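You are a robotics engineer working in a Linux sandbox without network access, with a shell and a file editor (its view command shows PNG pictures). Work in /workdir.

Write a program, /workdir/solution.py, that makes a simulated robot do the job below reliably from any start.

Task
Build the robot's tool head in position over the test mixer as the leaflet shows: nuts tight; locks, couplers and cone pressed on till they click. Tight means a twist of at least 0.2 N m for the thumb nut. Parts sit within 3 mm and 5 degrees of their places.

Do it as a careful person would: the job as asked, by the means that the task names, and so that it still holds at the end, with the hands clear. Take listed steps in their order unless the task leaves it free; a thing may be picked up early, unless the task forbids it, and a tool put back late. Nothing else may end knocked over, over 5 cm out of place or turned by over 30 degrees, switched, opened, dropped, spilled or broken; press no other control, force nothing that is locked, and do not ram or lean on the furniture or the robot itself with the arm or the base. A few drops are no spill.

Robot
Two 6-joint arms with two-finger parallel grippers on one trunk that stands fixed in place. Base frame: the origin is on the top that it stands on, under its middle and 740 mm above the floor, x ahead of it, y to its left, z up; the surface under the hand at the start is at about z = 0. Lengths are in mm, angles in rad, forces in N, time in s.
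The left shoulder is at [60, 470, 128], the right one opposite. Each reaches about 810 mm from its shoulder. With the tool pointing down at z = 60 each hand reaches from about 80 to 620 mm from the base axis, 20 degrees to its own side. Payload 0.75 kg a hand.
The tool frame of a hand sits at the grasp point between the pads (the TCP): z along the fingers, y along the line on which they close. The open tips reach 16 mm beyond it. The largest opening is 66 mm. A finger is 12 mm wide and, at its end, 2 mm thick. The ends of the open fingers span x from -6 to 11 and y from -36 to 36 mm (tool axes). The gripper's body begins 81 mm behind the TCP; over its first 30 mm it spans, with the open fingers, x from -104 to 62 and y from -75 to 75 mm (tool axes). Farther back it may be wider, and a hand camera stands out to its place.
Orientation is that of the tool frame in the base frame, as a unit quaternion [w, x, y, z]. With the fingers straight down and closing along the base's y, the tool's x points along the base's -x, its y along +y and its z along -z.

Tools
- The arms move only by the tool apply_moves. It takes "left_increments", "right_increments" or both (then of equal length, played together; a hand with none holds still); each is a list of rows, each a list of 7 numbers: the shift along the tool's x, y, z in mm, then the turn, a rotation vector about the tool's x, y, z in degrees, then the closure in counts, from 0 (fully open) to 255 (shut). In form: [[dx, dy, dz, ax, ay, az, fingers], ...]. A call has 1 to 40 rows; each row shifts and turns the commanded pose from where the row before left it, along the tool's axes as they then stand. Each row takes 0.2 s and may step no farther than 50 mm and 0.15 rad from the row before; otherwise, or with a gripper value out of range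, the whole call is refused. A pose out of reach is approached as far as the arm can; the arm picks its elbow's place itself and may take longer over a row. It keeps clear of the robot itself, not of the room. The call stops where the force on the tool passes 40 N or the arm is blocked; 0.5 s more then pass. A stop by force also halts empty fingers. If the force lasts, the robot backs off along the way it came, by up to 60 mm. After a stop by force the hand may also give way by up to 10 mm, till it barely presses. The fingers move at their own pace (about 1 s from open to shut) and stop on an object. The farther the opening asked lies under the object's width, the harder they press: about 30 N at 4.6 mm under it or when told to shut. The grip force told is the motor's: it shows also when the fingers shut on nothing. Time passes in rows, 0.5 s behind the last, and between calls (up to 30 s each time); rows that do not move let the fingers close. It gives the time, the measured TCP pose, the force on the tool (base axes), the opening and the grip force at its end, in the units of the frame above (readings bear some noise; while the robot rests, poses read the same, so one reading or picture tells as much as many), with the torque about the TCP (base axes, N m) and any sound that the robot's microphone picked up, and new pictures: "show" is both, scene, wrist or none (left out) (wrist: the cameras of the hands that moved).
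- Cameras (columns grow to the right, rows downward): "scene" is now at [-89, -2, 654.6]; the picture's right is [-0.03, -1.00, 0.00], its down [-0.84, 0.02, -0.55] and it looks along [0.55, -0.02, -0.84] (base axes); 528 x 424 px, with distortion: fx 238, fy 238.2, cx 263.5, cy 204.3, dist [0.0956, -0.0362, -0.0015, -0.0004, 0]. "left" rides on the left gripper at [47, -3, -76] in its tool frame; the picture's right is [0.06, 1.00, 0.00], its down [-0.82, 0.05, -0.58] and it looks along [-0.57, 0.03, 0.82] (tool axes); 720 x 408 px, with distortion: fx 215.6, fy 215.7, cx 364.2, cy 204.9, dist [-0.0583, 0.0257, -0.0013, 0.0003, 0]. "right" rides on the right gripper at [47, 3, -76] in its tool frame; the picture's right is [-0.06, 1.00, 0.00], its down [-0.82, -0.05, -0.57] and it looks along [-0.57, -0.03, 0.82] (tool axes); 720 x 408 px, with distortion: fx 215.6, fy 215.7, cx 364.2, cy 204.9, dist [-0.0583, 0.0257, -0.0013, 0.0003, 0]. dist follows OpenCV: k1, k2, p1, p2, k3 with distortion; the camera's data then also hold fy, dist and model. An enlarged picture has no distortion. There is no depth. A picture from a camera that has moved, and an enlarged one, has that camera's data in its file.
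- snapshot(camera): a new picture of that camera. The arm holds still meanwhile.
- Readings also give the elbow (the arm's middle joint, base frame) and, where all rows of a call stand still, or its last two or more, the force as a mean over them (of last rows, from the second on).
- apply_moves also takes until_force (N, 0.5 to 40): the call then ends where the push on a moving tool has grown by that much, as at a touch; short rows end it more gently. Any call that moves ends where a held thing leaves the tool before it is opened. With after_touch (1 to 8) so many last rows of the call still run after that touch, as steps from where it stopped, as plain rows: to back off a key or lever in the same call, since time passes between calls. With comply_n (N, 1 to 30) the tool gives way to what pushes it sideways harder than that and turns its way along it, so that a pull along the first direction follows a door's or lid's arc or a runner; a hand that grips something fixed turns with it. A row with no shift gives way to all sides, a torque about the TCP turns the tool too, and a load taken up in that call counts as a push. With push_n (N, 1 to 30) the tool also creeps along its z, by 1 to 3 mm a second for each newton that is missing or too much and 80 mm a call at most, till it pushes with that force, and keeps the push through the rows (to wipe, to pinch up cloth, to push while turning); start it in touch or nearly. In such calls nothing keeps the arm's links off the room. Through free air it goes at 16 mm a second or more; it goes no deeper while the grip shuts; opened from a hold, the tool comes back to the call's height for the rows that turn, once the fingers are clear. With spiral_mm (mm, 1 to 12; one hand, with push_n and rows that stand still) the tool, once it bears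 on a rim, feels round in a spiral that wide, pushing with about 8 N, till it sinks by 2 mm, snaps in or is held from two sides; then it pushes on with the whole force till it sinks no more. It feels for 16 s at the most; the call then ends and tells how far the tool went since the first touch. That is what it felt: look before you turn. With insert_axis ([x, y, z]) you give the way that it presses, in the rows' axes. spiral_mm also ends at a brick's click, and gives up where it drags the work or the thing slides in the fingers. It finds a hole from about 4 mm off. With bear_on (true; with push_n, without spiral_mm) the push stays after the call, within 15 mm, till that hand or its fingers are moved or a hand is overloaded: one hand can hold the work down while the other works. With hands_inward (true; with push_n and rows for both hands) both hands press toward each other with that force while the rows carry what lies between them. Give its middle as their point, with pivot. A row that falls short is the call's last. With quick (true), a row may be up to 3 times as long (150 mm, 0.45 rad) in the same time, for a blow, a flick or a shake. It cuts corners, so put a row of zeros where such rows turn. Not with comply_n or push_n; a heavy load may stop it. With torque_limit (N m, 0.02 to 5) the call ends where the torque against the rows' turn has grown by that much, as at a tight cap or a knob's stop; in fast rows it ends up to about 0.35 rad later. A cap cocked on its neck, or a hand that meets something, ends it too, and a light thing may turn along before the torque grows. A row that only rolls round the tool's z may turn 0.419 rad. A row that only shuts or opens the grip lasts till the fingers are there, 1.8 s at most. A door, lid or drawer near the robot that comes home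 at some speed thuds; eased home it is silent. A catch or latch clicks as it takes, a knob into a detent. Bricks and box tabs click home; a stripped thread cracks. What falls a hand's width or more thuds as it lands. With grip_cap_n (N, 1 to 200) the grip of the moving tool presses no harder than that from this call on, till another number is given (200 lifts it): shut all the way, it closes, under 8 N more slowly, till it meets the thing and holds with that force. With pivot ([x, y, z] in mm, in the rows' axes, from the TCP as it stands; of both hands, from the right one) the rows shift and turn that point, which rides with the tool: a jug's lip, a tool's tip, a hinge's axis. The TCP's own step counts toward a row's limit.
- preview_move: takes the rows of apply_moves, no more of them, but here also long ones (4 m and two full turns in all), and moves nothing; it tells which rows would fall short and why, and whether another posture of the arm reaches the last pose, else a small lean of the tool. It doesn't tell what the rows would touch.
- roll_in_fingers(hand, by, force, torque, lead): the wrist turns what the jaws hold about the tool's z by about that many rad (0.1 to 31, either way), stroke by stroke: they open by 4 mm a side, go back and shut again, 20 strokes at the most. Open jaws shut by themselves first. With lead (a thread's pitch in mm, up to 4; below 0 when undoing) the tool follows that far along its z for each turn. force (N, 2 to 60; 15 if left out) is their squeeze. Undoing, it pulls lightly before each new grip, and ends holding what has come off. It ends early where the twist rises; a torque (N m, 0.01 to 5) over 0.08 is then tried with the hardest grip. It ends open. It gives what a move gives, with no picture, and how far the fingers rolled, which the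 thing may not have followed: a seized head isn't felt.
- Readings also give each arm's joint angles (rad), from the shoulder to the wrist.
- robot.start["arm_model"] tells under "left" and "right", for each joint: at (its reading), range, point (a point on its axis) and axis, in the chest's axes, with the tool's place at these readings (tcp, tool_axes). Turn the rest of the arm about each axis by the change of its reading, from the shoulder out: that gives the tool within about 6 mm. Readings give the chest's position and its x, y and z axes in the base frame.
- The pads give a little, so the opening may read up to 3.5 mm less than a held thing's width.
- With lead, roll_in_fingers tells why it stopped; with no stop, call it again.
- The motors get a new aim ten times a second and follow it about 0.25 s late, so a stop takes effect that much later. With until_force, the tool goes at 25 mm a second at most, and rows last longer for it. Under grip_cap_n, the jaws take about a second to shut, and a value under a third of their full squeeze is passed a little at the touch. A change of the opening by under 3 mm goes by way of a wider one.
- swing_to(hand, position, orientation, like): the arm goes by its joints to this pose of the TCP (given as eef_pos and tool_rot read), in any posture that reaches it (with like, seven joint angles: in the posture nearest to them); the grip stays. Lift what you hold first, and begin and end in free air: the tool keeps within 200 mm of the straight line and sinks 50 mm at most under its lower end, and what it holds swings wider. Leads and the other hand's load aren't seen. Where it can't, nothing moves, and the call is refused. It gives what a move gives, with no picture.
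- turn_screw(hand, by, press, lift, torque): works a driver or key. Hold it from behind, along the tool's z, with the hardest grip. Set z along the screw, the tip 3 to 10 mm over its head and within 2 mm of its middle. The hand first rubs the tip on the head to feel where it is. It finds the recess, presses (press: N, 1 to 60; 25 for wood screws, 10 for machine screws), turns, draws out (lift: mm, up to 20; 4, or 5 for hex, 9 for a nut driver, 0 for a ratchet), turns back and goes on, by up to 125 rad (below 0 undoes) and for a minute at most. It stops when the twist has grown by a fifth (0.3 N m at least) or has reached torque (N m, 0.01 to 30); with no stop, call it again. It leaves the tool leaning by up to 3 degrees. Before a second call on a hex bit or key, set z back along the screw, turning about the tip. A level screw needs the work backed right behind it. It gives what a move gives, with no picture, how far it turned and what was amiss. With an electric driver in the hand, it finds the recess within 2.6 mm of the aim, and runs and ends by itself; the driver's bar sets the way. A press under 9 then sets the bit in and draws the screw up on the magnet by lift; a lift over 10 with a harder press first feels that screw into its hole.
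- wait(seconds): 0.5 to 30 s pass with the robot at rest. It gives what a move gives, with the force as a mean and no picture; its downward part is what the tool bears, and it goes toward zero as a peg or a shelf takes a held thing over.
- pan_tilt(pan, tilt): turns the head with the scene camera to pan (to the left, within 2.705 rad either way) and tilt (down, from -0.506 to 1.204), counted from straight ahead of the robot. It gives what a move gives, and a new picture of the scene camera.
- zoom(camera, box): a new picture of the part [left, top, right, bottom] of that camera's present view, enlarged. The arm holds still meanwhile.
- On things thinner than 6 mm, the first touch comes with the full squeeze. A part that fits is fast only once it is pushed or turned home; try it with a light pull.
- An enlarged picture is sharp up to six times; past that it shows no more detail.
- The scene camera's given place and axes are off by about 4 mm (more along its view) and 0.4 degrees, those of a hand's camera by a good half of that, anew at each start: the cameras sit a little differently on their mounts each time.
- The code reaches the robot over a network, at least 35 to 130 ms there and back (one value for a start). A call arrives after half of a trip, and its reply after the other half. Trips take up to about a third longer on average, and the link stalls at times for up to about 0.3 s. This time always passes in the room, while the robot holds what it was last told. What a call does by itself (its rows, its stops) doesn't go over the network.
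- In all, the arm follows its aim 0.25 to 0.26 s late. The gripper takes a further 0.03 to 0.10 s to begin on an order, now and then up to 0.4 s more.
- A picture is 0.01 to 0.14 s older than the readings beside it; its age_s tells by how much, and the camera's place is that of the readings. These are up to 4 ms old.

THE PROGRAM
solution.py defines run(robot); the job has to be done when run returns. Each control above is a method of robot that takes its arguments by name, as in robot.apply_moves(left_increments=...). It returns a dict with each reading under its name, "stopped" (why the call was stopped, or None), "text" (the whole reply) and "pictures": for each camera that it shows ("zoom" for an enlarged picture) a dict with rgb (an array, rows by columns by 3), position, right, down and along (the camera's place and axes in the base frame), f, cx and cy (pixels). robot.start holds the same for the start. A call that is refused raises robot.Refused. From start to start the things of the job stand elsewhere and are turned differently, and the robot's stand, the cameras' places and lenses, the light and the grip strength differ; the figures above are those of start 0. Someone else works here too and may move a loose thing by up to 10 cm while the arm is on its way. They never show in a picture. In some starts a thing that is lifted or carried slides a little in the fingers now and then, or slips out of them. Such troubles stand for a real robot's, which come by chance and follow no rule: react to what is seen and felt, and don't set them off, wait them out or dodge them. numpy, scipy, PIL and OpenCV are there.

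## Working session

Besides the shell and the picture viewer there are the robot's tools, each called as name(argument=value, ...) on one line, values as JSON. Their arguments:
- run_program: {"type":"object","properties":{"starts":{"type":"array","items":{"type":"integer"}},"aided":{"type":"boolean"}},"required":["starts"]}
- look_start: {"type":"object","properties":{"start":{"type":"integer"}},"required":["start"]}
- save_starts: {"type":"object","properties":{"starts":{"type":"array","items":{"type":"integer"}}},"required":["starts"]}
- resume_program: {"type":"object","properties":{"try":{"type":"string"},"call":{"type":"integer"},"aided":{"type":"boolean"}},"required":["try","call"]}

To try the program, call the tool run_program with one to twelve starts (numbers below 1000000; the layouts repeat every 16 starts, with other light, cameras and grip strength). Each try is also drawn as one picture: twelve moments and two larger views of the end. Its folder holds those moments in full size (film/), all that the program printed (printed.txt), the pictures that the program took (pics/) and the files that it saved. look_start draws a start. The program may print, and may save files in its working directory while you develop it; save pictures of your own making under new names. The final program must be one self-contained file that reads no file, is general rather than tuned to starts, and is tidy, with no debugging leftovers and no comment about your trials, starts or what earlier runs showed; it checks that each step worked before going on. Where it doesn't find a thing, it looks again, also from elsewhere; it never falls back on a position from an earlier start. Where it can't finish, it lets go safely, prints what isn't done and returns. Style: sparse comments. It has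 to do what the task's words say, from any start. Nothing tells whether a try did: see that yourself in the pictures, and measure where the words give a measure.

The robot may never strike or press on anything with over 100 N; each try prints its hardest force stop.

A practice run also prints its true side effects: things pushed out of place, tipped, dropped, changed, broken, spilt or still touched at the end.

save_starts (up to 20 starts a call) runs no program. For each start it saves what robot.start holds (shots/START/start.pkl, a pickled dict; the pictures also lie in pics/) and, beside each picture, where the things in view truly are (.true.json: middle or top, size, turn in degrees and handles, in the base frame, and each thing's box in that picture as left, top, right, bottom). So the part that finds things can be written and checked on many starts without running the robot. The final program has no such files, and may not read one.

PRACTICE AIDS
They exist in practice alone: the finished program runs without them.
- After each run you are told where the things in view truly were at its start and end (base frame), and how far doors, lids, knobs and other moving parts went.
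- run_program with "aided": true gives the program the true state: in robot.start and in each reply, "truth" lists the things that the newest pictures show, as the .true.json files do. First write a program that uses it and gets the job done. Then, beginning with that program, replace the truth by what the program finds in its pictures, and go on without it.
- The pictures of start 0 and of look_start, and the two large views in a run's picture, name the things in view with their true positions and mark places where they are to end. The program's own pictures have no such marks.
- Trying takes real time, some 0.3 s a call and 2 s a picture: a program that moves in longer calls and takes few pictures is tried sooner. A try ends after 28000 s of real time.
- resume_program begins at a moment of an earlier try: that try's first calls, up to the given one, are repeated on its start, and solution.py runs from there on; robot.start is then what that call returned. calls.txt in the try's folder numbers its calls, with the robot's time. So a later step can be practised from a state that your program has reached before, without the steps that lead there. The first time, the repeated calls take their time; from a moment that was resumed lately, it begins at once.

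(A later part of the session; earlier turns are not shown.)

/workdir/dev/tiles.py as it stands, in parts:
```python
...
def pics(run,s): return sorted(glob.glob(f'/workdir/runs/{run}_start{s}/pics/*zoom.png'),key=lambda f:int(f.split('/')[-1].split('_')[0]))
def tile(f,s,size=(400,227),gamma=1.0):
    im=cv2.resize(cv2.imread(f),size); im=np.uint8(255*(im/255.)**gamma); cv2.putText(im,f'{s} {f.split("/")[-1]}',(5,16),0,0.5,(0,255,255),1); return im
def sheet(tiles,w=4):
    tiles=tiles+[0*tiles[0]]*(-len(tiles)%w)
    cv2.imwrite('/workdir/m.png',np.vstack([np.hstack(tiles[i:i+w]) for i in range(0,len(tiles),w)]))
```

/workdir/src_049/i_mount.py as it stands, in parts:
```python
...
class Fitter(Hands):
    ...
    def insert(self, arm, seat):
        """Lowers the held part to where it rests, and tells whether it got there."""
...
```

run_program(starts=[67,68,69,70,71,72,73,74,75,76,77,78])

```text
start 67: the program ran to its end; ended at 1533 s after 839 calls; force stops 0; side effects: none; picture: runs/049_start67/film.png
truly, at the start (base frame, mm): setting vial middle [240.0, 61.0, 31.0], turned -91.0 degrees; carrier plate middle [325.0, 120.0, 43.0], turned -81.0 degrees; gripper finger middle [265.0, -285.0, 35.0], turned -90.0 degrees; gripper finger middle [265.0, -340.0, 35.0], turned -90.0 degrees; gripper body middle [141.0, 107.0, 17.0], turned -77.0 degrees; finger sensor middle [325.0, -285.0, 23.0], turned -90.0 degrees; spacer sleeve middle [225.0, 192.0, 10.0], turned -98.0 degrees; finger sensor middle [325.0, -340.0, 23.0], turned -90.0 degrees; spacer sleeve middle [242.0, 273.0, 10.0], turned -121.0 degrees; flange bar middle [497.0, 56.0, 10.0], turned -128.0 degrees; air coupler middle [265.0, -405.0, 26.0], turned -90.0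 degrees; thumb nut middle [171.0, -398.0, 7.0], turned -116.0 degrees; dock lock middle [436.0, -196.0, 9.0], turned -55.0 degrees; air coupler middle [325.0, -405.0, 26.0], turned -90.0 degrees; thumb nut middle [205.0, -453.0, 7.0], turned -57.0 degrees; dock lock middle [438.0, -295.0, 9.0], turned -73.0 degrees
truly, at the end (base frame, mm): setting vial middle [291.0, -100.0, 47.0], turned -107.0 degrees; carrier plate middle [290.0, -100.0, 137.0], turned -90.0 degrees; gripper body middle [291.0, -99.0, 121.0], turned -90.0 degrees; finger sensor middle [312.0, -79.0, 141.0], turned -16.0 degrees; spacer sleeve middle [291.0, -52.0, 148.0], turned -158.0 degrees; finger sensor middle [313.0, -120.0, 141.0], turned -61.0 degrees; spacer sleeve middle [290.0, -147.0, 148.0], turned -127.0 degrees; flange bar middle [291.0, -99.0, 168.0], turned -90.0 degrees; air coupler middle [269.0, -119.0, 144.0], turned -16.0 degrees; thumb nut middle [290.0, -148.0, 173.0], turned -113.0 degrees; dock lock middle [290.0, -18.0, 113.0], turned -10.0 degrees; air coupler middle [269.0, -79.0, 144.0], turned -46.0 degrees; thumb nut middle [140.0, -473.0, 7.0], turned -39.0 degrees; dock lock middle [290.0, -182.0, 113.0], turned -133.0 degrees; changer cone middle [386.0, -472.0, 16.0], turned -69.0 degrees; tool head leaflet middle [606.0, -412.0, 133.0], turned -83.0 degrees
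Trying again because the thumb nut slipped from the fingers.
Trying again because the thumb nut is not where it was.
Trying again because no thumb nut is to be seen.
Trying again because no thumb nut is to be seen.
Trying again because no thumb nut is to be seen.
Trying again because no thumb nut is to be seen.
Stopped because no thumb nut is to be seen. Not mounted or not fast: 1 thumb nut, 1 changer cone

start 68: the program ran to its end; ended at 1491 s after 870 calls; force stops 0; side effects: none; picture: runs/049_start68/film.png
truly, at the start (base frame, mm): setting vial middle [321.0, 17.0, 31.0], turned -113.0 degrees; carrier plate middle [304.0, 197.0, 43.0], turned -94.0 degrees; gripper finger middle [215.0, -235.0, 35.0], turned -90.0 degrees; gripper finger middle [215.0, -290.0, 35.0], turned -90.0 degrees; gripper body middle [117.0, 188.0, 17.0], turned -107.0 degrees; finger sensor middle [275.0, -235.0, 23.0], turned -90.0 degrees; spacer sleeve middle [177.0, 315.0, 10.0], turned -100.0 degrees; finger sensor middle [275.0, -290.0, 23.0], turned -90.0 degrees; spacer sleeve middle [226.0, 392.0, 10.0], turned -93.0 degrees; flange bar middle [411.0, 82.0, 10.0], turned -76.0 degrees; air coupler middle [215.0, -355.0, 26.0], turned -90.0 degrees; thumb nut middle [76.0, -334.0, 7.0], turned -58.0 degrees; dock lock middle [350.0, -121.0, 9.0], turned -110.0 degrees; air coupler middle [275.0, -355.0, 26.0], turned -90.0 degrees; thumb nut middle [262.0, -449.0, 7.0], turned -129.0 degrees; dock lock middle [327.0, -300.0, 9.0], turned -69.0 degrees
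truly, at the end (base frame, mm): setting vial middle [241.0, -50.0, 47.0], turned -113.0 degrees; carrier plate middle [240.0, -50.0, 137.0], turned 90.0 degrees; gripper body middle [240.0, -51.0, 121.0], turned -91.0 degrees; finger sensor middle [262.0, -30.0, 140.0], turned -14.0 degrees; spacer sleeve middle [239.0, -3.0, 148.0], turned -148.0 degrees; finger sensor middle [261.0, -70.0, 140.0], turned -74.0 degrees; spacer sleeve middle [240.0, -98.0, 148.0], turned 25.0 degrees; flange bar middle [240.0, -50.0, 168.0], turned -90.0 degrees; air coupler middle [218.0, -30.0, 144.0], turned -45.0 degrees; thumb nut middle [240.0, -2.0, 173.0], turned -69.0 degrees; dock lock middle [240.0, -132.0, 113.0], turned -50.0 degrees; air coupler middle [218.0, -70.0, 144.0], turned -30.0 degrees; thumb nut middle [240.0, -98.0, 173.0], turned -122.0 degrees; dock lock middle [240.0, 32.0, 113.0], turned 21.0 degrees; changer cone middle [240.0, -50.0, 182.0], turned -61.0 degrees; tool head leaflet middle [515.0, -406.0, 133.0], turned -86.0 degrees

start 69: the program ran to its end; ended at 1778 s after 975 calls; force stops 0; side effects: none; picture: runs/049_start69/film.png
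truly, at the start (base frame, mm): setting vial middle [378.0, -53.0, 31.0], turned -74.0 degrees; carrier plate middle [341.0, 95.0, 43.0], turned -105.0 degrees; gripper finger middle [265.0, -335.0, 35.0], turned -90.0 degrees; gripper finger middle [265.0, -390.0, 35.0], turned -90.0 degrees; gripper body middle [209.0, 151.0, 17.0], turned -79.0 degrees; finger sensor middle [325.0, -335.0, 23.0], turned -90.0 degrees; spacer sleeve middle [365.0, 303.0, 10.0], turned -125.0 degrees; finger sensor middle [325.0, -390.0, 23.0], turned -90.0 degrees; spacer sleeve middle [449.0, 204.0, 10.0], turned -89.0 degrees; flange bar middle [505.0, 110.0, 10.0], turned -65.0 degrees; air coupler middle [265.0, -455.0, 26.0], turned -90.0 degrees; thumb nut middle [244.0, -542.0, 7.0], turned -82.0 degrees; dock lock middle [339.0, -269.0, 9.0], turned -116.0 degrees; air coupler middle [325.0, -455.0, 26.0], turned -90.0 degrees; thumb nut middle [398.0, -582.0, 7.0], turned -67.0 degrees; dock lock middle [381.0, -291.0, 9.0], turned -104.0 degrees
truly, at the end (base frame, mm): setting vial middle [290.0, -150.0, 47.0], turned -59.0 degrees; carrier plate middle [290.0, -150.0, 137.0], turned -90.0 degrees; gripper body middle [290.0, -149.0, 121.0], turned -90.0 degrees; finger sensor middle [312.0, -169.0, 140.0], turned -75.0 degrees; spacer sleeve middle [289.0, -101.0, 148.0], turned -157.0 degrees; spacer sleeve middle [290.0, -198.0, 148.0], turned -68.0 degrees; flange bar middle [290.0, -149.0, 168.0], turned -90.0 degrees; air coupler middle [268.0, -129.0, 144.0], turned -30.0 degrees; thumb nut middle [290.0, -102.0, 173.0], turned -126.0 degrees; dock lock middle [290.0, -232.0, 113.0], turned -161.0 degrees; air coupler middle [269.0, -169.0, 144.0], turned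 0.0 degrees; thumb nut middle [289.0, -198.0, 173.0], turned 10.0 degrees; dock lock middle [290.0, -68.0, 113.0], turned -18.0 degrees; changer cone middle [290.0, -149.0, 182.0], turned -91.0 degrees; tool head leaflet middle [613.0, -439.0, 133.0], turned -103.0 degrees
Trying again because the gripper body slipped from the fingers.
Trying again because the gripper body slipped from the fingers.

start 70: the program ran to its end; ended at 1429 s after 846 calls; force stops 0; side effects: none; picture: runs/049_start70/film.png
truly, at the start (base frame, mm): setting vial middle [241.0, 59.0, 31.0], turned -75.0 degrees; carrier plate middle [359.0, 162.0, 43.0], turned -93.0 degrees; gripper finger middle [265.0, -285.0, 35.0], turned -90.0 degrees; gripper finger middle [265.0, -340.0, 35.0], turned -90.0 degrees; gripper body middle [151.0, 192.0, 17.0], turned -105.0 degrees; finger sensor middle [325.0, -285.0, 23.0], turned -90.0 degrees; spacer sleeve middle [185.0, 311.0, 10.0], turned -58.0 degrees; finger sensor middle [325.0, -340.0, 23.0], turned -90.0 degrees; spacer sleeve middle [377.0, 345.0, 10.0], turned -80.0 degrees; flange bar middle [445.0, 196.0, 10.0], turned -107.0 degrees; air coupler middle [265.0, -405.0, 26.0], turned -90.0 degrees; thumb nut middle [271.0, -555.0, 7.0], turned -78.0 degrees; dock lock middle [382.0, -247.0, 9.0], turned -52.0 degrees; air coupler middle [325.0, -405.0, 26.0], turned -90.0 degrees; thumb nut middle [239.0, -473.0, 7.0], turned -113.0 degrees; dock lock middle [432.0, -353.0, 9.0], turned -108.0 degrees
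truly, at the end (base frame, mm): setting vial middle [291.0, -100.0, 47.0], turned -90.0 degrees; carrier plate middle [290.0, -99.0, 137.0], turned -90.0 degrees; gripper finger middle [290.0, -76.0, 87.0], turned 89.0 degrees; gripper finger middle [289.0, -123.0, 87.0], turned -91.0 degrees; gripper body middle [290.0, -99.0, 121.0], turned -91.0 degrees; finger sensor middle [311.0, -79.0, 140.0], turned 0.0 degrees; spacer sleeve middle [289.0, -147.0, 148.0], turned -86.0 degrees; finger sensor middle [312.0, -120.0, 140.0], turned -60.0 degrees; spacer sleeve middle [291.0, -52.0, 148.0], turned -96.0 degrees; flange bar middle [290.0, -99.0, 168.0], turned -91.0 degrees; air coupler middle [268.0, -119.0, 144.0], turned -15.0 degrees; thumb nut middle [290.0, -147.0, 173.0], turned -26.0 degrees; dock lock middle [290.0, -182.0, 113.0], turned 38.0 degrees; air coupler middle [269.0, -79.0, 144.0], turned -45.0 degrees; thumb nut middle [290.0, -51.0, 173.0], turned 179.0 degrees; dock lock middle [290.0, -18.0, 113.0], turned -167.0 degrees
Trying again because the gripper body is not where it was.

start 71: the program ran to its end; ended at 1433 s after 934 calls; force stops 0; side effects: none; picture: runs/049_start71/film.png
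truly, at the start (base frame, mm): setting vial middle [291.0, 47.0, 31.0], turned -90.0 degrees; carrier plate middle [327.0, 185.0, 43.0], turned -94.0 degrees; gripper finger middle [265.0, -285.0, 35.0], turned -90.0 degrees; gripper finger middle [265.0, -340.0, 35.0], turned -90.0 degrees; gripper body middle [120.0, 49.0, 17.0], turned -109.0 degrees; finger sensor middle [325.0, -285.0, 23.0], turned -90.0 degrees; spacer sleeve middle [232.0, 251.0, 10.0], turned -112.0 degrees; finger sensor middle [325.0, -340.0, 23.0], turned -90.0 degrees; spacer sleeve middle [418.0, 309.0, 10.0], turned -74.0 degrees; flange bar middle [424.0, 20.0, 10.0], turned -87.0 degrees; air coupler middle [265.0, -405.0, 26.0], turned -90.0 degrees; thumb nut middle [215.0, -441.0, 7.0], turned -128.0 degrees; dock lock middle [402.0, -268.0, 9.0], turned -51.0 degrees; air coupler middle [325.0, -405.0, 26.0], turned -90.0 degrees; thumb nut middle [356.0, -555.0, 7.0], turned -93.0 degrees; dock lock middle [415.0, -343.0, 9.0], turned -62.0 degrees
truly, at the end (base frame, mm): setting vial middle [289.0, -99.0, 47.0], turned -98.0 degrees; carrier plate middle [290.0, -100.0, 137.0], turned -90.0 degrees; gripper body middle [291.0, -100.0, 121.0], turned -90.0 degrees; finger sensor middle [313.0, -80.0, 140.0], turned -1.0 degrees; spacer sleeve middle [290.0, -148.0, 148.0], turned -125.0 degrees; finger sensor middle [312.0, -120.0, 140.0], turned -60.0 degrees; spacer sleeve middle [290.0, -53.0, 148.0], turned -95.0 degrees; flange bar middle [290.0, -100.0, 168.0], turned -90.0 degrees; air coupler middle [269.0, -120.0, 144.0], turned -15.0 degrees; thumb nut middle [290.0, -148.0, 173.0], turned -104.0 degrees; dock lock middle [290.0, -182.0, 113.0], turned 10.0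 degrees; air coupler middle [269.0, -80.0, 144.0], turned -45.0 degrees; thumb nut middle [290.0, -52.0, 173.0], turned -40.0 degrees; dock lock middle [290.0, -18.0, 113.0], turned -2.0 degrees; changer cone middle [290.0, -100.0, 182.0], turned -5.0 degrees; tool head leaflet middle [606.0, -425.0, 133.0], turned -101.0 degrees
Trying again because the setting vial is not where it was.

start 72: the program ran to its end; ended at 1508 s after 856 calls; force stops 0; side effects: none; picture: runs/049_start72/film.png
truly, at the start (base frame, mm): setting vial middle [255.0, 42.0, 31.0], turned -117.0 degrees; carrier plate middle [349.0, 182.0, 43.0], turned -100.0 degrees; gripper finger middle [265.0, -285.0, 35.0], turned -90.0 degrees; gripper finger middle [265.0, -340.0, 35.0], turned -90.0 degrees; gripper body middle [142.0, 102.0, 17.0], turned -73.0 degrees; finger sensor middle [325.0, -285.0, 23.0], turned -90.0 degrees; spacer sleeve middle [138.0, 229.0, 10.0], turned -62.0 degrees; finger sensor middle [325.0, -340.0, 23.0], turned -90.0 degrees; spacer sleeve middle [232.0, 354.0, 10.0], turned -65.0 degrees; flange bar middle [558.0, 31.0, 10.0], turned -100.0 degrees; air coupler middle [265.0, -405.0, 26.0], turned -90.0 degrees; thumb nut middle [192.0, -496.0, 7.0], turned -97.0 degrees; dock lock middle [343.0, -224.0, 9.0], turned -89.0 degrees; air coupler middle [325.0, -405.0, 26.0], turned -90.0 degrees; thumb nut middle [302.0, -484.0, 7.0], turned -66.0 degrees; dock lock middle [428.0, -333.0, 9.0], turned -60.0 degrees
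truly, at the end (base frame, mm): setting vial middle [291.0, -99.0, 47.0], turned -148.0 degrees; carrier plate middle [290.0, -100.0, 137.0], turned -90.0 degrees; gripper finger middle [290.0, -76.0, 87.0], turned 89.0 degrees; gripper finger middle [289.0, -124.0, 87.0], turned -90.0 degrees; gripper body middle [290.0, -100.0, 121.0], turned -90.0 degrees; finger sensor middle [312.0, -120.0, 140.0], turned -59.0 degrees; finger sensor middle [312.0, -80.0, 140.0], turned 0.0 degrees; spacer sleeve middle [290.0, -147.0, 148.0], turned -87.0 degrees; flange bar middle [290.0, -100.0, 168.0], turned -90.0 degrees; air coupler middle [269.0, -120.0, 144.0], turned -15.0 degrees; thumb nut middle [290.0, -148.0, 173.0], turned -43.0 degrees; dock lock middle [290.0, -182.0, 113.0], turned 91.0 degrees; air coupler middle [269.0, -80.0, 144.0], turned -45.0 degrees; thumb nut middle [290.0, -52.0, 173.0], turned -92.0 degrees; dock lock middle [290.0, -18.0, 113.0], turned -42.0 degrees; changer cone middle [290.0, -100.0, 182.0], turned -100.0 degrees

start 73: the program ran to its end; ended at 1752 s after 944 calls; force stops 0; side effects: none; picture: runs/049_start73/film.png
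truly, at the start (base frame, mm): setting vial middle [178.0, 65.0, 31.0], turned -65.0 degrees; carrier plate middle [350.0, 220.0, 43.0], turned -75.0 degrees; gripper finger middle [265.0, -235.0, 35.0], turned -90.0 degrees; gripper finger middle [265.0, -290.0, 35.0], turned -90.0 degrees; gripper body middle [160.0, 241.0, 17.0], turned -61.0 degrees; finger sensor middle [325.0, -235.0, 23.0], turned -90.0 degrees; spacer sleeve middle [182.0, 334.0, 10.0], turned -92.0 degrees; finger sensor middle [325.0, -290.0, 23.0], turned -90.0 degrees; spacer sleeve middle [284.0, 366.0, 10.0], turned -116.0 degrees; flange bar middle [487.0, 228.0, 10.0], turned -106.0 degrees; air coupler middle [265.0, -355.0, 26.0], turned -90.0 degrees; thumb nut middle [241.0, -440.0, 7.0], turned -101.0 degrees; dock lock middle [364.0, -247.0, 9.0], turned -78.0 degrees; air coupler middle [325.0, -355.0, 26.0], turned -90.0 degrees; thumb nut middle [372.0, -476.0, 7.0], turned -102.0 degrees; dock lock middle [445.0, -284.0, 9.0], turned -114.0 degrees
truly, at the end (base frame, mm): setting vial middle [290.0, -49.0, 47.0], turned -80.0 degrees; carrier plate middle [290.0, -49.0, 137.0], turned -90.0 degrees; gripper finger middle [290.0, -26.0, 87.0], turned -90.0 degrees; gripper finger middle [289.0, -73.0, 87.0], turned -90.0 degrees; gripper body middle [290.0, -49.0, 121.0], turned -90.0 degrees; finger sensor middle [312.0, -28.0, 140.0], turned -45.0 degrees; spacer sleeve middle [289.0, -97.0, 148.0], turned -113.0 degrees; finger sensor middle [311.0, -69.0, 140.0], turned -61.0 degrees; spacer sleeve middle [290.0, -2.0, 148.0], turned -174.0 degrees; flange bar middle [290.0, -50.0, 168.0], turned 90.0 degrees; air coupler middle [269.0, -28.0, 144.0], turned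 -73.0 degrees; thumb nut middle [290.0, -97.0, 173.0], turned -94.0 degrees; dock lock middle [290.0, -132.0, 113.0], turned 12.0 degrees; air coupler middle [269.0, -68.0, 144.0], turned -29.0 degrees; thumb nut middle [290.0, -1.0, 173.0], turned -67.0 degrees; dock lock middle [290.0, 32.0, 113.0], turned -54.0 degrees
Trying again because the flange bar slipped from the fingers.

start 74: the program ran to its end; ended at 1518 s after 889 calls; force stops 0; side effects: none; picture: runs/049_start74/film.png
truly, at the start (base frame, mm): setting vial middle [198.0, 48.0, 31.0], turned -77.0 degrees; carrier plate middle [348.0, 183.0, 43.0], turned -89.0 degrees; gripper finger middle [265.0, -285.0, 35.0], turned -90.0 degrees; gripper finger middle [265.0, -340.0, 35.0], turned -90.0 degrees; gripper body middle [258.0, 195.0, 17.0], turned -73.0 degrees; finger sensor middle [325.0, -285.0, 23.0], turned -90.0 degrees; spacer sleeve middle [192.0, 339.0, 10.0], turned -116.0 degrees; finger sensor middle [325.0, -340.0, 23.0], turned -90.0 degrees; spacer sleeve middle [442.0, 232.0, 10.0], turned -79.0 degrees; flange bar middle [465.0, 129.0, 10.0], turned -104.0 degrees; air coupler middle [265.0, -405.0, 26.0], turned -90.0 degrees; thumb nut middle [194.0, -490.0, 7.0], turned -54.0 degrees; dock lock middle [336.0, -219.0, 9.0], turned -64.0 degrees; air coupler middle [325.0, -405.0, 26.0], turned -90.0 degrees; thumb nut middle [353.0, -486.0, 7.0], turned -109.0 degrees; dock lock middle [457.0, -257.0, 9.0], turned -70.0 degrees
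truly, at the end (base frame, mm): setting vial middle [290.0, -99.0, 47.0], turned -92.0 degrees; carrier plate middle [291.0, -101.0, 137.0], turned -90.0 degrees; gripper finger middle [290.0, -77.0, 87.0], turned 90.0 degrees; gripper finger middle [290.0, -125.0, 87.0], turned -90.0 degrees; gripper body middle [290.0, -101.0, 121.0], turned -90.0 degrees; finger sensor middle [312.0, -120.0, 140.0], turned -60.0 degrees; spacer sleeve middle [290.0, -148.0, 148.0], turned -127.0 degrees; finger sensor middle [311.0, -80.0, 140.0], turned 0.0 degrees; spacer sleeve middle [291.0, -53.0, 148.0], turned -97.0 degrees; flange bar middle [290.0, -101.0, 168.0], turned -90.0 degrees; air coupler middle [269.0, -81.0, 144.0], turned -44.0 degrees; thumb nut middle [291.0, -149.0, 173.0], turned -5.0 degrees; dock lock middle [290.0, -18.0, 113.0], turned -64.0 degrees; air coupler middle [269.0, -121.0, 144.0], turned -15.0 degrees; thumb nut middle [290.0, -53.0, 173.0], turned 5.0 degrees; dock lock middle [290.0, -182.0, 113.0], turned -70.0 degrees

start 75: the program ran to its end; ended at 1478 s after 896 calls; force stops 0; side effects: none; picture: runs/049_start75/film.png
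truly, at the start (base frame, mm): setting vial middle [118.0, -67.0, 31.0], turned -128.0 degrees; carrier plate middle [344.0, 115.0, 43.0], turned -91.0 degrees; gripper finger middle [265.0, -285.0, 35.0], turned -90.0 degrees; gripper finger middle [265.0, -340.0, 35.0], turned -90.0 degrees; gripper body middle [164.0, 194.0, 17.0], turned -117.0 degrees; finger sensor middle [325.0, -285.0, 23.0], turned -90.0 degrees; spacer sleeve middle [282.0, 351.0, 10.0], turned -103.0 degrees; finger sensor middle [325.0, -340.0, 23.0], turned -90.0 degrees; spacer sleeve middle [447.0, 213.0, 10.0], turned -107.0 degrees; flange bar middle [464.0, 111.0, 10.0], turned -75.0 degrees; air coupler middle [265.0, -405.0, 26.0], turned -90.0 degrees; thumb nut middle [192.0, -425.0, 7.0], turned -79.0 degrees; dock lock middle [405.0, -276.0, 9.0], turned -60.0 degrees; air coupler middle [325.0, -405.0, 26.0], turned -90.0 degrees; thumb nut middle [284.0, -483.0, 7.0], turned -55.0 degrees; dock lock middle [364.0, -356.0, 9.0], turned -62.0 degrees
truly, at the end (base frame, mm): setting vial middle [291.0, -100.0, 47.0], turned -159.0 degrees; carrier plate middle [290.0, -100.0, 137.0], turned 90.0 degrees; gripper body middle [289.0, -100.0, 121.0], turned -90.0 degrees; finger sensor middle [310.0, -120.0, 140.0], turned -60.0 degrees; spacer sleeve middle [289.0, -148.0, 148.0], turned -116.0 degrees; finger sensor middle [310.0, -80.0, 140.0], turned -1.0 degrees; spacer sleeve middle [289.0, -52.0, 148.0], turned -124.0 degrees; flange bar middle [289.0, -101.0, 168.0], turned -90.0 degrees; air coupler middle [268.0, -80.0, 144.0], turned -38.0 degrees; thumb nut middle [290.0, -148.0, 173.0], turned -67.0 degrees; dock lock middle [290.0, -182.0, 113.0], turned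 -1.0 degrees; air coupler middle [267.0, -120.0, 144.0], turned -15.0 degrees; thumb nut middle [290.0, -52.0, 173.0], turned -92.0 degrees; dock lock middle [290.0, -18.0, 113.0], turned 13.0 degrees; changer cone middle [289.0, -101.0, 182.0], turned -88.0 degrees

start 76: the program ran to its end; ended at 1680 s after 942 calls; force stops 0; side effects: none; picture: runs/049_start76/film.png
truly, at the start (base frame, mm): setting vial middle [365.0, -41.0, 31.0], turned -110.0 degrees; carrier plate middle [333.0, 120.0, 43.0], turned -97.0 degrees; gripper finger middle [265.0, -285.0, 35.0], turned -90.0 degrees; gripper finger middle [265.0, -340.0, 35.0], turned -90.0 degrees; gripper body middle [187.0, 177.0, 17.0], turned -52.0 degrees; finger sensor middle [325.0, -285.0, 23.0], turned -90.0 degrees; spacer sleeve middle [139.0, 284.0, 10.0], turned -74.0 degrees; finger sensor middle [325.0, -340.0, 23.0], turned -90.0 degrees; spacer sleeve middle [382.0, 251.0, 10.0], turned -125.0 degrees; flange bar middle [448.0, 74.0, 10.0], turned -62.0 degrees; air coupler middle [265.0, -405.0, 26.0], turned -90.0 degrees; thumb nut middle [195.0, -456.0, 7.0], turned -73.0 degrees; dock lock middle [482.0, -184.0, 9.0], turned -96.0 degrees; air coupler middle [325.0, -405.0, 26.0], turned -90.0 degrees; thumb nut middle [345.0, -530.0, 7.0], turned -57.0 degrees; dock lock middle [410.0, -275.0, 9.0], turned -68.0 degrees
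truly, at the end (base frame, mm): setting vial middle [290.0, -100.0, 47.0], turned -65.0 degrees; carrier plate middle [290.0, -100.0, 137.0], turned 90.0 degrees; gripper finger middle [291.0, -77.0, 87.0], turned 89.0 degrees; gripper finger middle [290.0, -124.0, 87.0], turned -91.0 degrees; gripper body middle [290.0, -101.0, 121.0], turned -90.0 degrees; finger sensor middle [311.0, -121.0, 140.0], turned -60.0 degrees; spacer sleeve middle [290.0, -148.0, 148.0], turned -95.0 degrees; finger sensor middle [312.0, -81.0, 140.0], turned 1.0 degrees; spacer sleeve middle [291.0, -53.0, 148.0], turned -142.0 degrees; flange bar middle [290.0, -101.0, 168.0], turned -91.0 degrees; air coupler middle [269.0, -81.0, 144.0], turned -45.0 degrees; thumb nut middle [290.0, -148.0, 173.0], turned -39.0 degrees; dock lock middle [290.0, -18.0, 113.0], turned -80.0 degrees; air coupler middle [268.0, -121.0, 144.0], turned -15.0 degrees; thumb nut middle [290.0, -52.0, 173.0], turned -6.0 degrees; dock lock middle [290.0, -182.0, 113.0], turned -71.0 degrees
Trying again because the dock lock is not where it was.
Trying again because the flange bar slipped from the fingers.
Trying again because the flange bar slipped from the fingers.

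start 77: the program ran to its end; ended at 1671 s after 989 calls; force stops 0; side effects: none; picture: runs/049_start77/film.png
truly, at the start (base frame, mm): setting vial middle [198.0, -12.0, 31.0], turned -87.0 degrees; carrier plate middle [331.0, 116.0, 43.0], turned -90.0 degrees; gripper finger middle [265.0, -285.0, 35.0], turned -90.0 degrees; gripper finger middle [265.0, -340.0, 35.0], turned -90.0 degrees; gripper body middle [185.0, 176.0, 17.0], turned -122.0 degrees; finger sensor middle [325.0, -285.0, 23.0], turned -90.0 degrees; spacer sleeve middle [366.0, 255.0, 10.0], turned -72.0 degrees; finger sensor middle [325.0, -340.0, 23.0], turned -90.0 degrees; spacer sleeve middle [437.0, 226.0, 10.0], turned -59.0 degrees; flange bar middle [496.0, 114.0, 10.0], turned -103.0 degrees; air coupler middle [265.0, -405.0, 26.0], turned -90.0 degrees; thumb nut middle [179.0, -478.0, 7.0], turned -84.0 degrees; dock lock middle [484.0, -274.0, 9.0], turned -94.0 degrees; air coupler middle [325.0, -405.0, 26.0], turned -90.0 degrees; thumb nut middle [202.0, -383.0, 7.0], turned -65.0 degrees; dock lock middle [393.0, -369.0, 9.0], turned -63.0 degrees
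truly, at the end (base frame, mm): setting vial middle [290.0, -99.0, 47.0], turned -102.0 degrees; carrier plate middle [290.0, -100.0, 137.0], turned 90.0 degrees; gripper body middle [290.0, -100.0, 121.0], turned -90.0 degrees; finger sensor middle [312.0, -81.0, 140.0], turned 0.0 degrees; spacer sleeve middle [290.0, -148.0, 148.0], turned -103.0 degrees; finger sensor middle [312.0, -120.0, 140.0], turned -60.0 degrees; spacer sleeve middle [290.0, -53.0, 148.0], turned -75.0 degrees; flange bar middle [290.0, -100.0, 168.0], turned 90.0 degrees; air coupler middle [268.0, -80.0, 144.0], turned -44.0 degrees; thumb nut middle [290.0, -52.0, 173.0], turned 89.0 degrees; dock lock middle [290.0, -182.0, 113.0], turned -64.0 degrees; air coupler middle [268.0, -120.0, 144.0], turned -14.0 degrees; thumb nut middle [290.0, -148.0, 173.0], turned -57.0 degrees; dock lock middle [290.0, -18.0, 113.0], turned 32.0 degrees; changer cone middle [290.0, -100.0, 182.0], turned -2.0 degrees; tool head leaflet middle [639.0, -413.0, 133.0], turned -96.0 degrees
Trying again because the dock lock is not where it was.
Trying again because the thumb nut slipped from the fingers.

start 78: the program ran to its end; ended at 1495 s after 880 calls; force stops 0; side effects: none; picture: runs/049_start78/film.png
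truly, at the start (base frame, mm): setting vial middle [189.0, 118.0, 31.0], turned -88.0 degrees; carrier plate middle [371.0, 266.0, 43.0], turned -89.0 degrees; gripper finger middle [265.0, -185.0, 35.0], turned -90.0 degrees; gripper finger middle [265.0, -240.0, 35.0], turned -90.0 degrees; gripper body middle [117.0, 153.0, 17.0], turned -95.0 degrees; finger sensor middle [325.0, -185.0, 23.0], turned -90.0 degrees; spacer sleeve middle [212.0, 348.0, 10.0], turned -100.0 degrees; finger sensor middle [325.0, -240.0, 23.0], turned -90.0 degrees; spacer sleeve middle [375.0, 406.0, 10.0], turned -75.0 degrees; flange bar middle [450.0, 173.0, 10.0], turned -114.0 degrees; air coupler middle [265.0, -305.0, 26.0], turned -90.0 degrees; thumb nut middle [219.0, -284.0, 7.0], turned -106.0 degrees; dock lock middle [458.0, -79.0, 9.0], turned -122.0 degrees; air coupler middle [325.0, -305.0, 26.0], turned -90.0 degrees; thumb nut middle [337.0, -375.0, 7.0], turned -94.0 degrees; dock lock middle [467.0, -225.0, 9.0], turned -65.0 degrees
truly, at the end (base frame, mm): setting vial middle [289.0, 1.0, 47.0], turned -74.0 degrees; carrier plate middle [290.0, 0.0, 137.0], turned -90.0 degrees; gripper finger middle [289.0, -23.0, 87.0], turned -90.0 degrees; gripper finger middle [291.0, 24.0, 87.0], turned 90.0 degrees; gripper body middle [290.0, 0.0, 121.0], turned -91.0 degrees; finger sensor middle [312.0, -20.0, 140.0], turned -76.0 degrees; spacer sleeve middle [290.0, 48.0, 148.0], turned -147.0 degrees; finger sensor middle [312.0, 20.0, 140.0], turned -46.0 degrees; spacer sleeve middle [290.0, -48.0, 148.0], turned -154.0 degrees; flange bar middle [290.0, 0.0, 168.0], turned -91.0 degrees; air coupler middle [268.0, -19.0, 144.0], turned -46.0 degrees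; thumb nut middle [290.0, -48.0, 173.0], turned -86.0 degrees; dock lock middle [290.0, 82.0, 113.0], turned -77.0 degrees; air coupler middle [269.0, 21.0, 144.0], turned -45.0 degrees; thumb nut middle [290.0, 48.0, 173.0], turned -121.0 degrees; dock lock middle [290.0, -82.0, 113.0], turned -114.0 degrees
```

```bash
cd /workdir && cat dev/tiles.py; ls runs/049_start68 runs/049_start68/film; ls runs/049_start68/pics | tail -4
```

```text
import glob,cv2,numpy as np,json
def pics(run,s): return sorted(glob.glob(f'/workdir/runs/{run}_start{s}/pics/*zoom.png'),key=lambda f:int(f.split('/')[-1].split('_')[0]))
def tile(f,s,size=(400,227),gamma=1.0):
    im=cv2.resize(cv2.imread(f),size); im=np.uint8(255*(im/255.)**gamma); cv2.putText(im,f'{s} {f.split("/")[-1]}',(5,16),0,0.5,(0,255,255),1); return im
def sheet(tiles,w=4):
    tiles=tiles+[0*tiles[0]]*(-len(tiles)%w)
    cv2.imwrite('/workdir/m.png',np.vstack([np.hstack(tiles[i:i+w]) for i in range(0,len(tiles),w)]))
runs/049_start68:
calls.txt
film
film.png
pics
printed.txt
solution.py

runs/049_start68/film:
00_0s.png
01_42s.png
02_105s.png
03_152s.png
04_249s.png
05_346s.png
06_539s.png
07_744s.png
08_918s.png
09_1074s.png
10_1322s.png
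11_1491s.png
924_zoom.json
924_zoom.png
928_zoom.json
928_zoom.png
```

View /workdir/runs/049_start67/film.png

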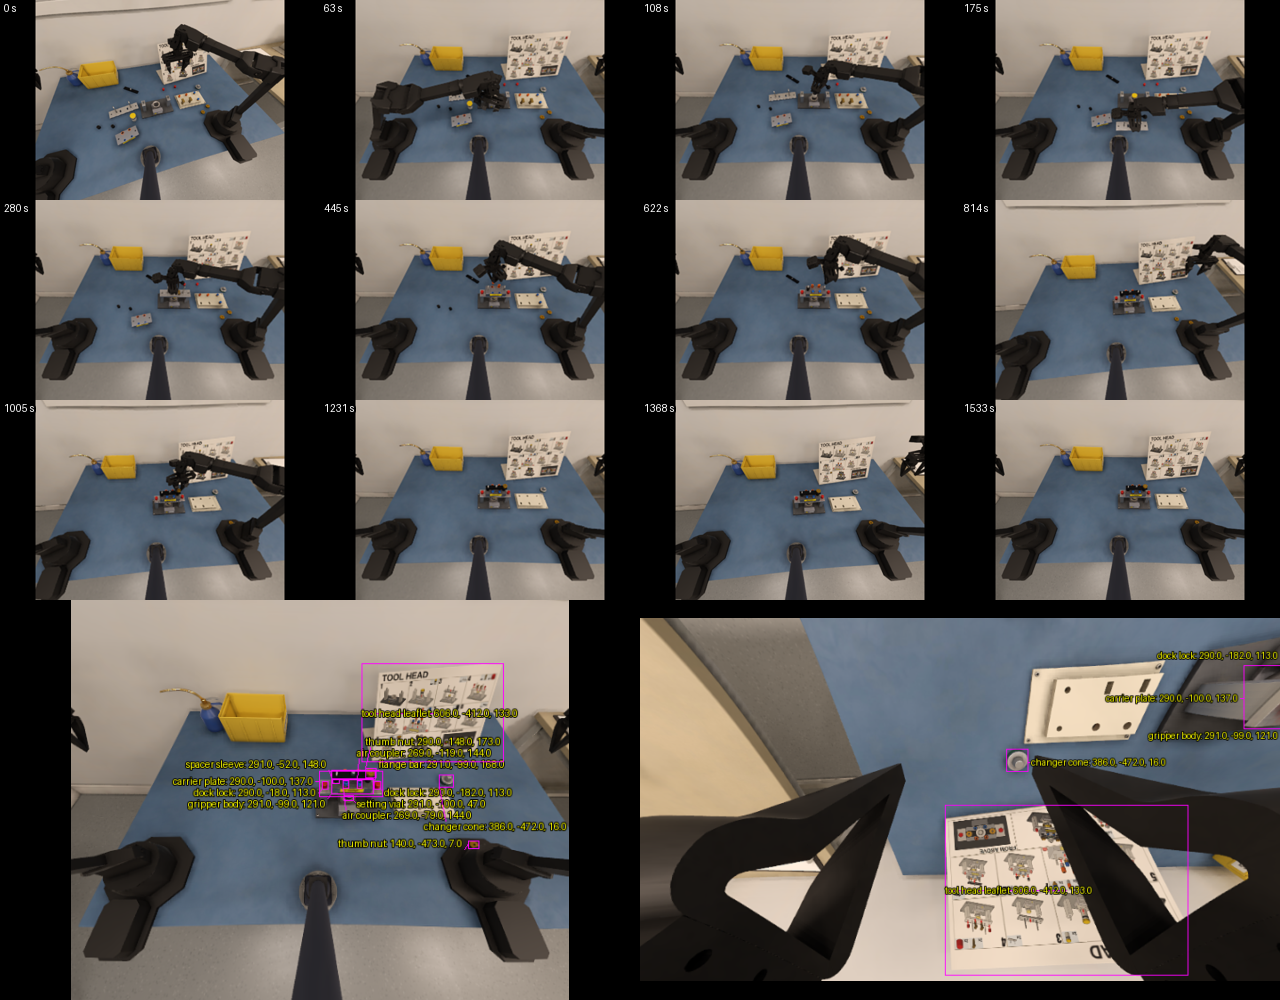

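```bash
cd /workdir && grep -n 'pan_tilt' runs/049_start67/calls.txt; ls runs/049_start67/pics | grep scene.png; python3 - <<'E'
import sys; sys.path.insert(0,'dev')
from tiles import *
P=pics('049',67); sc=sorted(int(f.split('/')[-1].split('_')[0]) for f in glob.glob('runs/049_start67/pics/*scene.png'))
print(sc)
n=lambda f:int(f.split('/')[-1].split('_')[0])
k=[s for s in sc if s>100][0]
i=max(j for j,f in enumerate(P) if n(f)<k)
sheet([tile(f,67) for f in P[i-3:i+17]])
E
```

```text
3:3 4.4 s pan_tilt
468:468 723.8 s pan_tilt
486:486 771.1 s pan_tilt
707:707 1168.2 s pan_tilt
739:739 1252.4 s pan_tilt
778:778 1368.2 s pan_tilt
809:809 1451.4 s pan_tilt
000_scene.png
003_scene.png
513_scene.png
532_scene.png
760_scene.png
793_scene.png
833_scene.png
865_scene.png
[0, 3, 513, 532, 760, 793, 833, 865]
```

View /workdir/m.png

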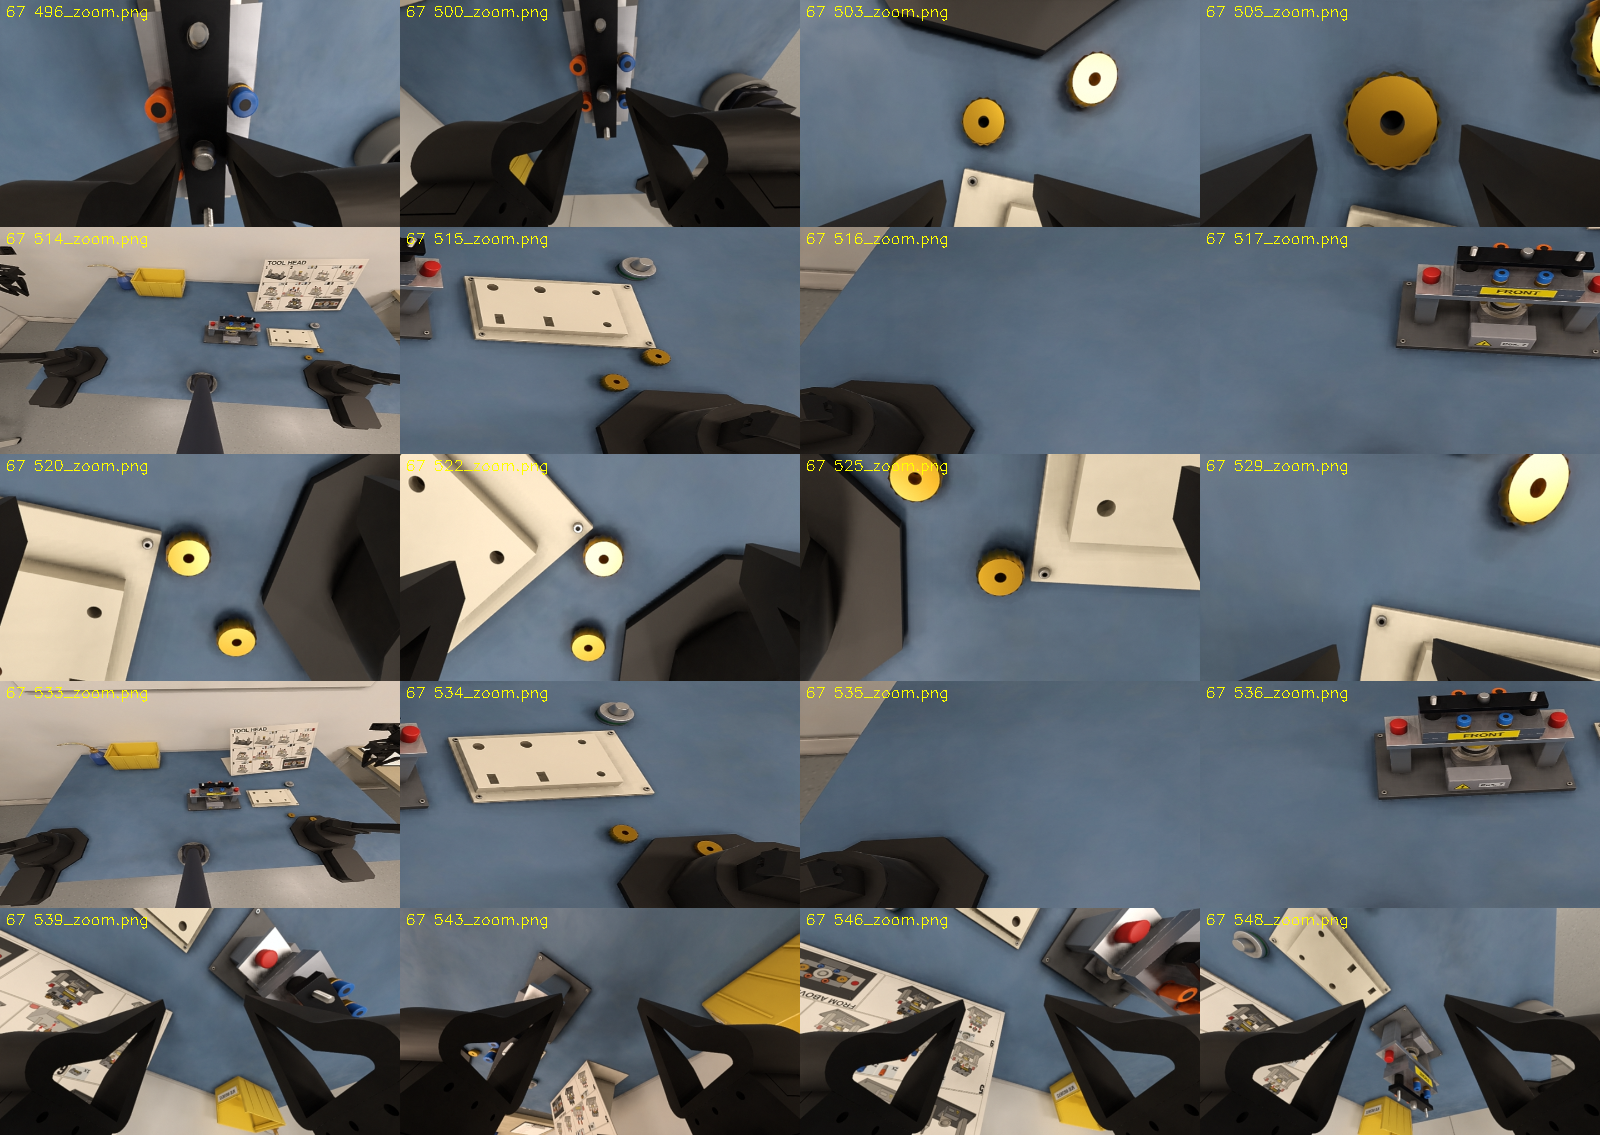

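```bash
cd /workdir && python3 - <<'E'
import sys; sys.path.insert(0,'dev')
from tiles import *
import shutil
sheet([tile(pics('049',s)[-1],s,gamma=0.8) for s in range(68,79)]); shutil.copy('m.png','m_cones.png')
T=[]
for s in range(68,79):
    f=sorted(glob.glob(f'runs/049_start{s}/film/*.png'))[-1]; im=cv2.imread(f)
    b,g,r=[im[...,i].astype(int) for i in range(3)]
    m=(r>1.8*g)&(r>1.8*b)&(r>70); m[:150]=0
    v,u=np.nonzero(m); cu,cv=int((u.min()+u.max())/2),int(np.median(v))
    c=cv2.resize(im[cv-35:cv+45,cu-55:cu+55],(400,291),interpolation=cv2.INTER_CUBIC); cv2.putText(c,str(s),(5,18),0,0.6,(0,255,255),2); T.append(c)
sheet(T); shutil.copy('m.png','m_ends.png')
E
```

```text
(no output)
```

View /workdir/m_cones.png

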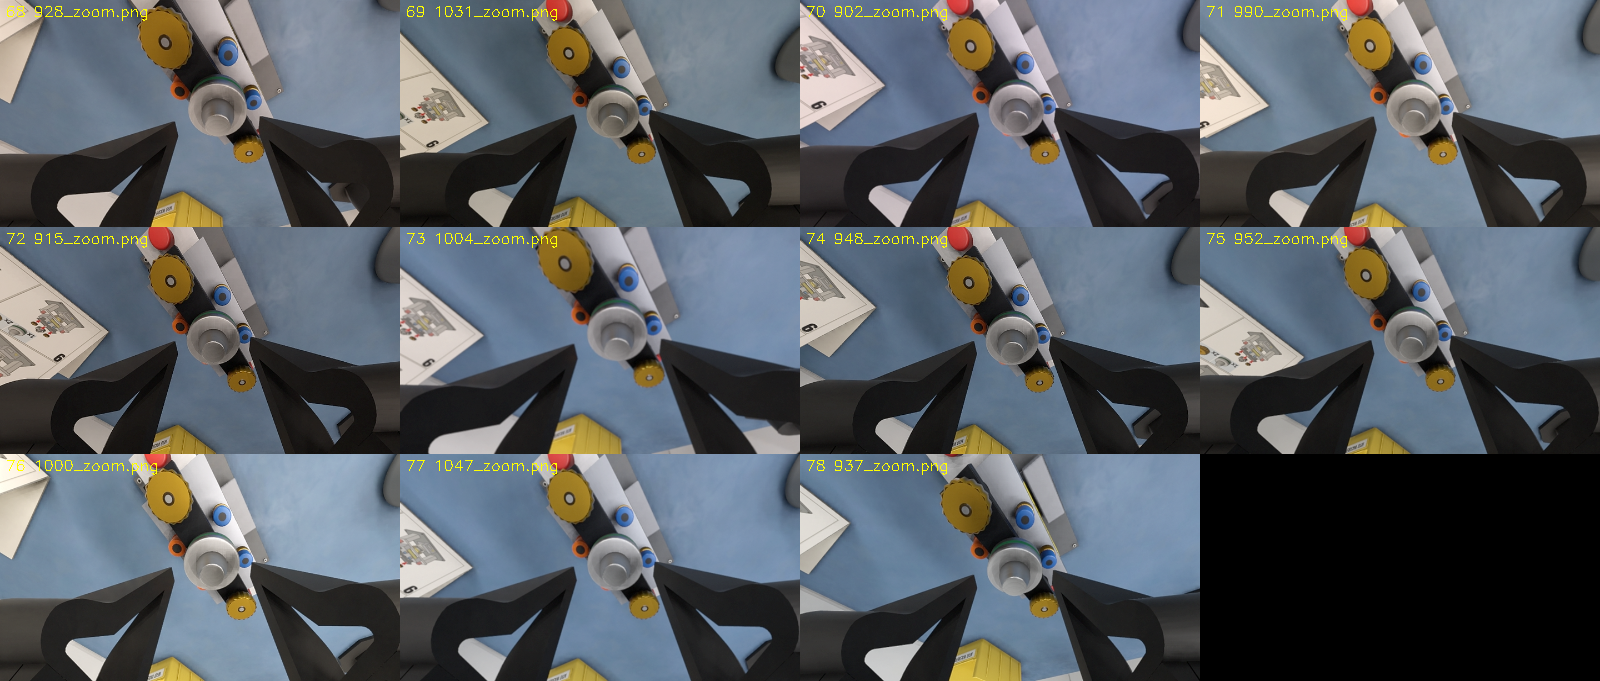

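View /workdir/m_ends.png

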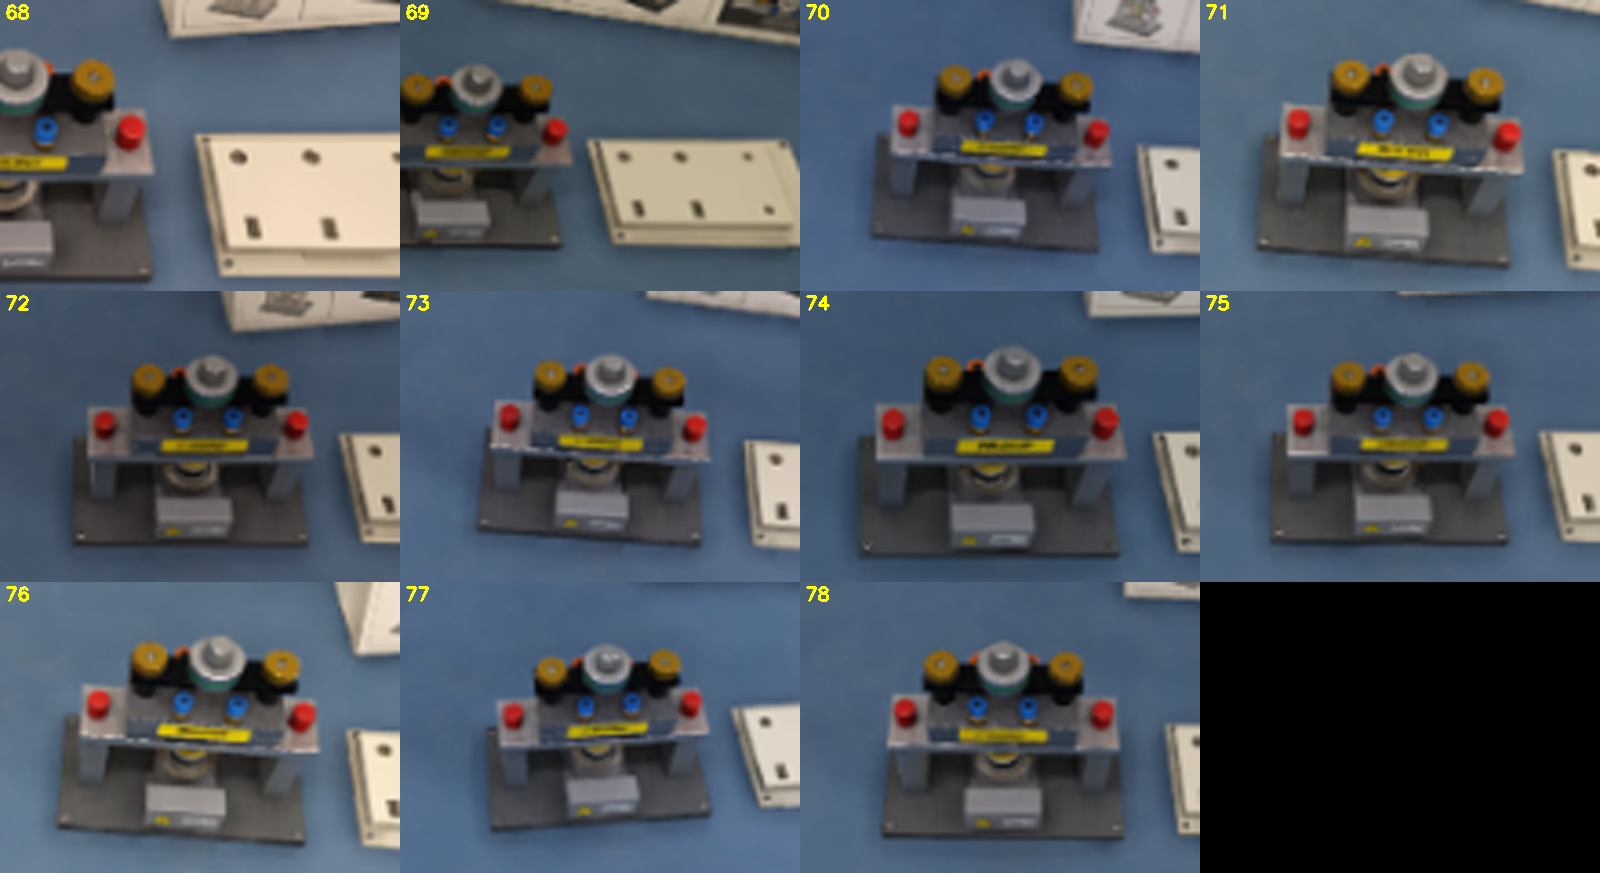

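```bash
cd /workdir && python3 - <<'E'
import sys; sys.path.insert(0,'dev')
from tiles import *
T=[]
for s in (68,69,71,75,77):
    P=pics('049',s); red=[]
    for f in P:
        im=cv2.resize(cv2.imread(f),(180,102)).astype(int); b,g,r=im[...,0],im[...,1],im[...,2]
        red.append(((r>2.2*g)&(r>2.2*b)&(r>60)&(abs(g-b)<14)).mean())
    red=np.array(red); big=[i for i in range(len(P)) if red[i]>0.02]
    last=max(i for i in big if i<big[0]+45)
    print(s,big)
    T+=[tile(P[i],s,gamma=0.8) for i in (big[0]-2,last+1,last+4,last+5)]
P=pics('049',69); n=lambda f:int(f.split('/')[-1].split('_')[0])
print([n(f) for f in P])
sheet(T)
E
```

```text
68 [48, 50, 51, 54, 96]
69 [50, 51, 57]
71 [83, 84, 86, 87, 90, 92, 130]
75 [52, 54, 55, 58, 101]
77 [55, 57, 58, 67, 69, 110]
[4, 5, 6, 7, 9, 13, 16, 18, 21, 23, 26, 28, 34, 36, 39, 42, 47, 51, 53, 64, 66, 76, 81, 87, 89, 98, 110, 112, 119, 121, 124, 131, 135, 139, 141, 148, 150, 156, 164, 168, 172, 174, 185, 187, 192, 195, 198, 204, 210, 215, 218, 220, 228, 230, 236, 240, 242, 244, 251, 253, 259, 263, 268, 270, 280, 281, 282, 283, 286, 288, 290, 293, 295, 304, 314, 316, 327, 328, 329, 330, 332, 334, 336, 340, 348, 349, 350, 351, 354, 356, 358, 361, 363, 371, 373, 376, 393, 397, 400, 402, 415, 417, 423, 427, 429, 431, 438, 440, 448, 452, 454, 456, 462, 464, 473, 477, 479, 481, 487, 489, 494, 498, 503, 505, 517, 527, 529, 538, 540, 547, 551, 554, 556, 565, 573, 575, 586, 588, 598, 602, 606, 608, 621, 630, 632, 642, 644, 650, 654, 659, 661, 667, 669, 673, 677, 679, 831, 833, 835, 841, 843, 847, 851, 854, 1008, 1011, 1013, 1021, 1023, 1027, 1031]
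```

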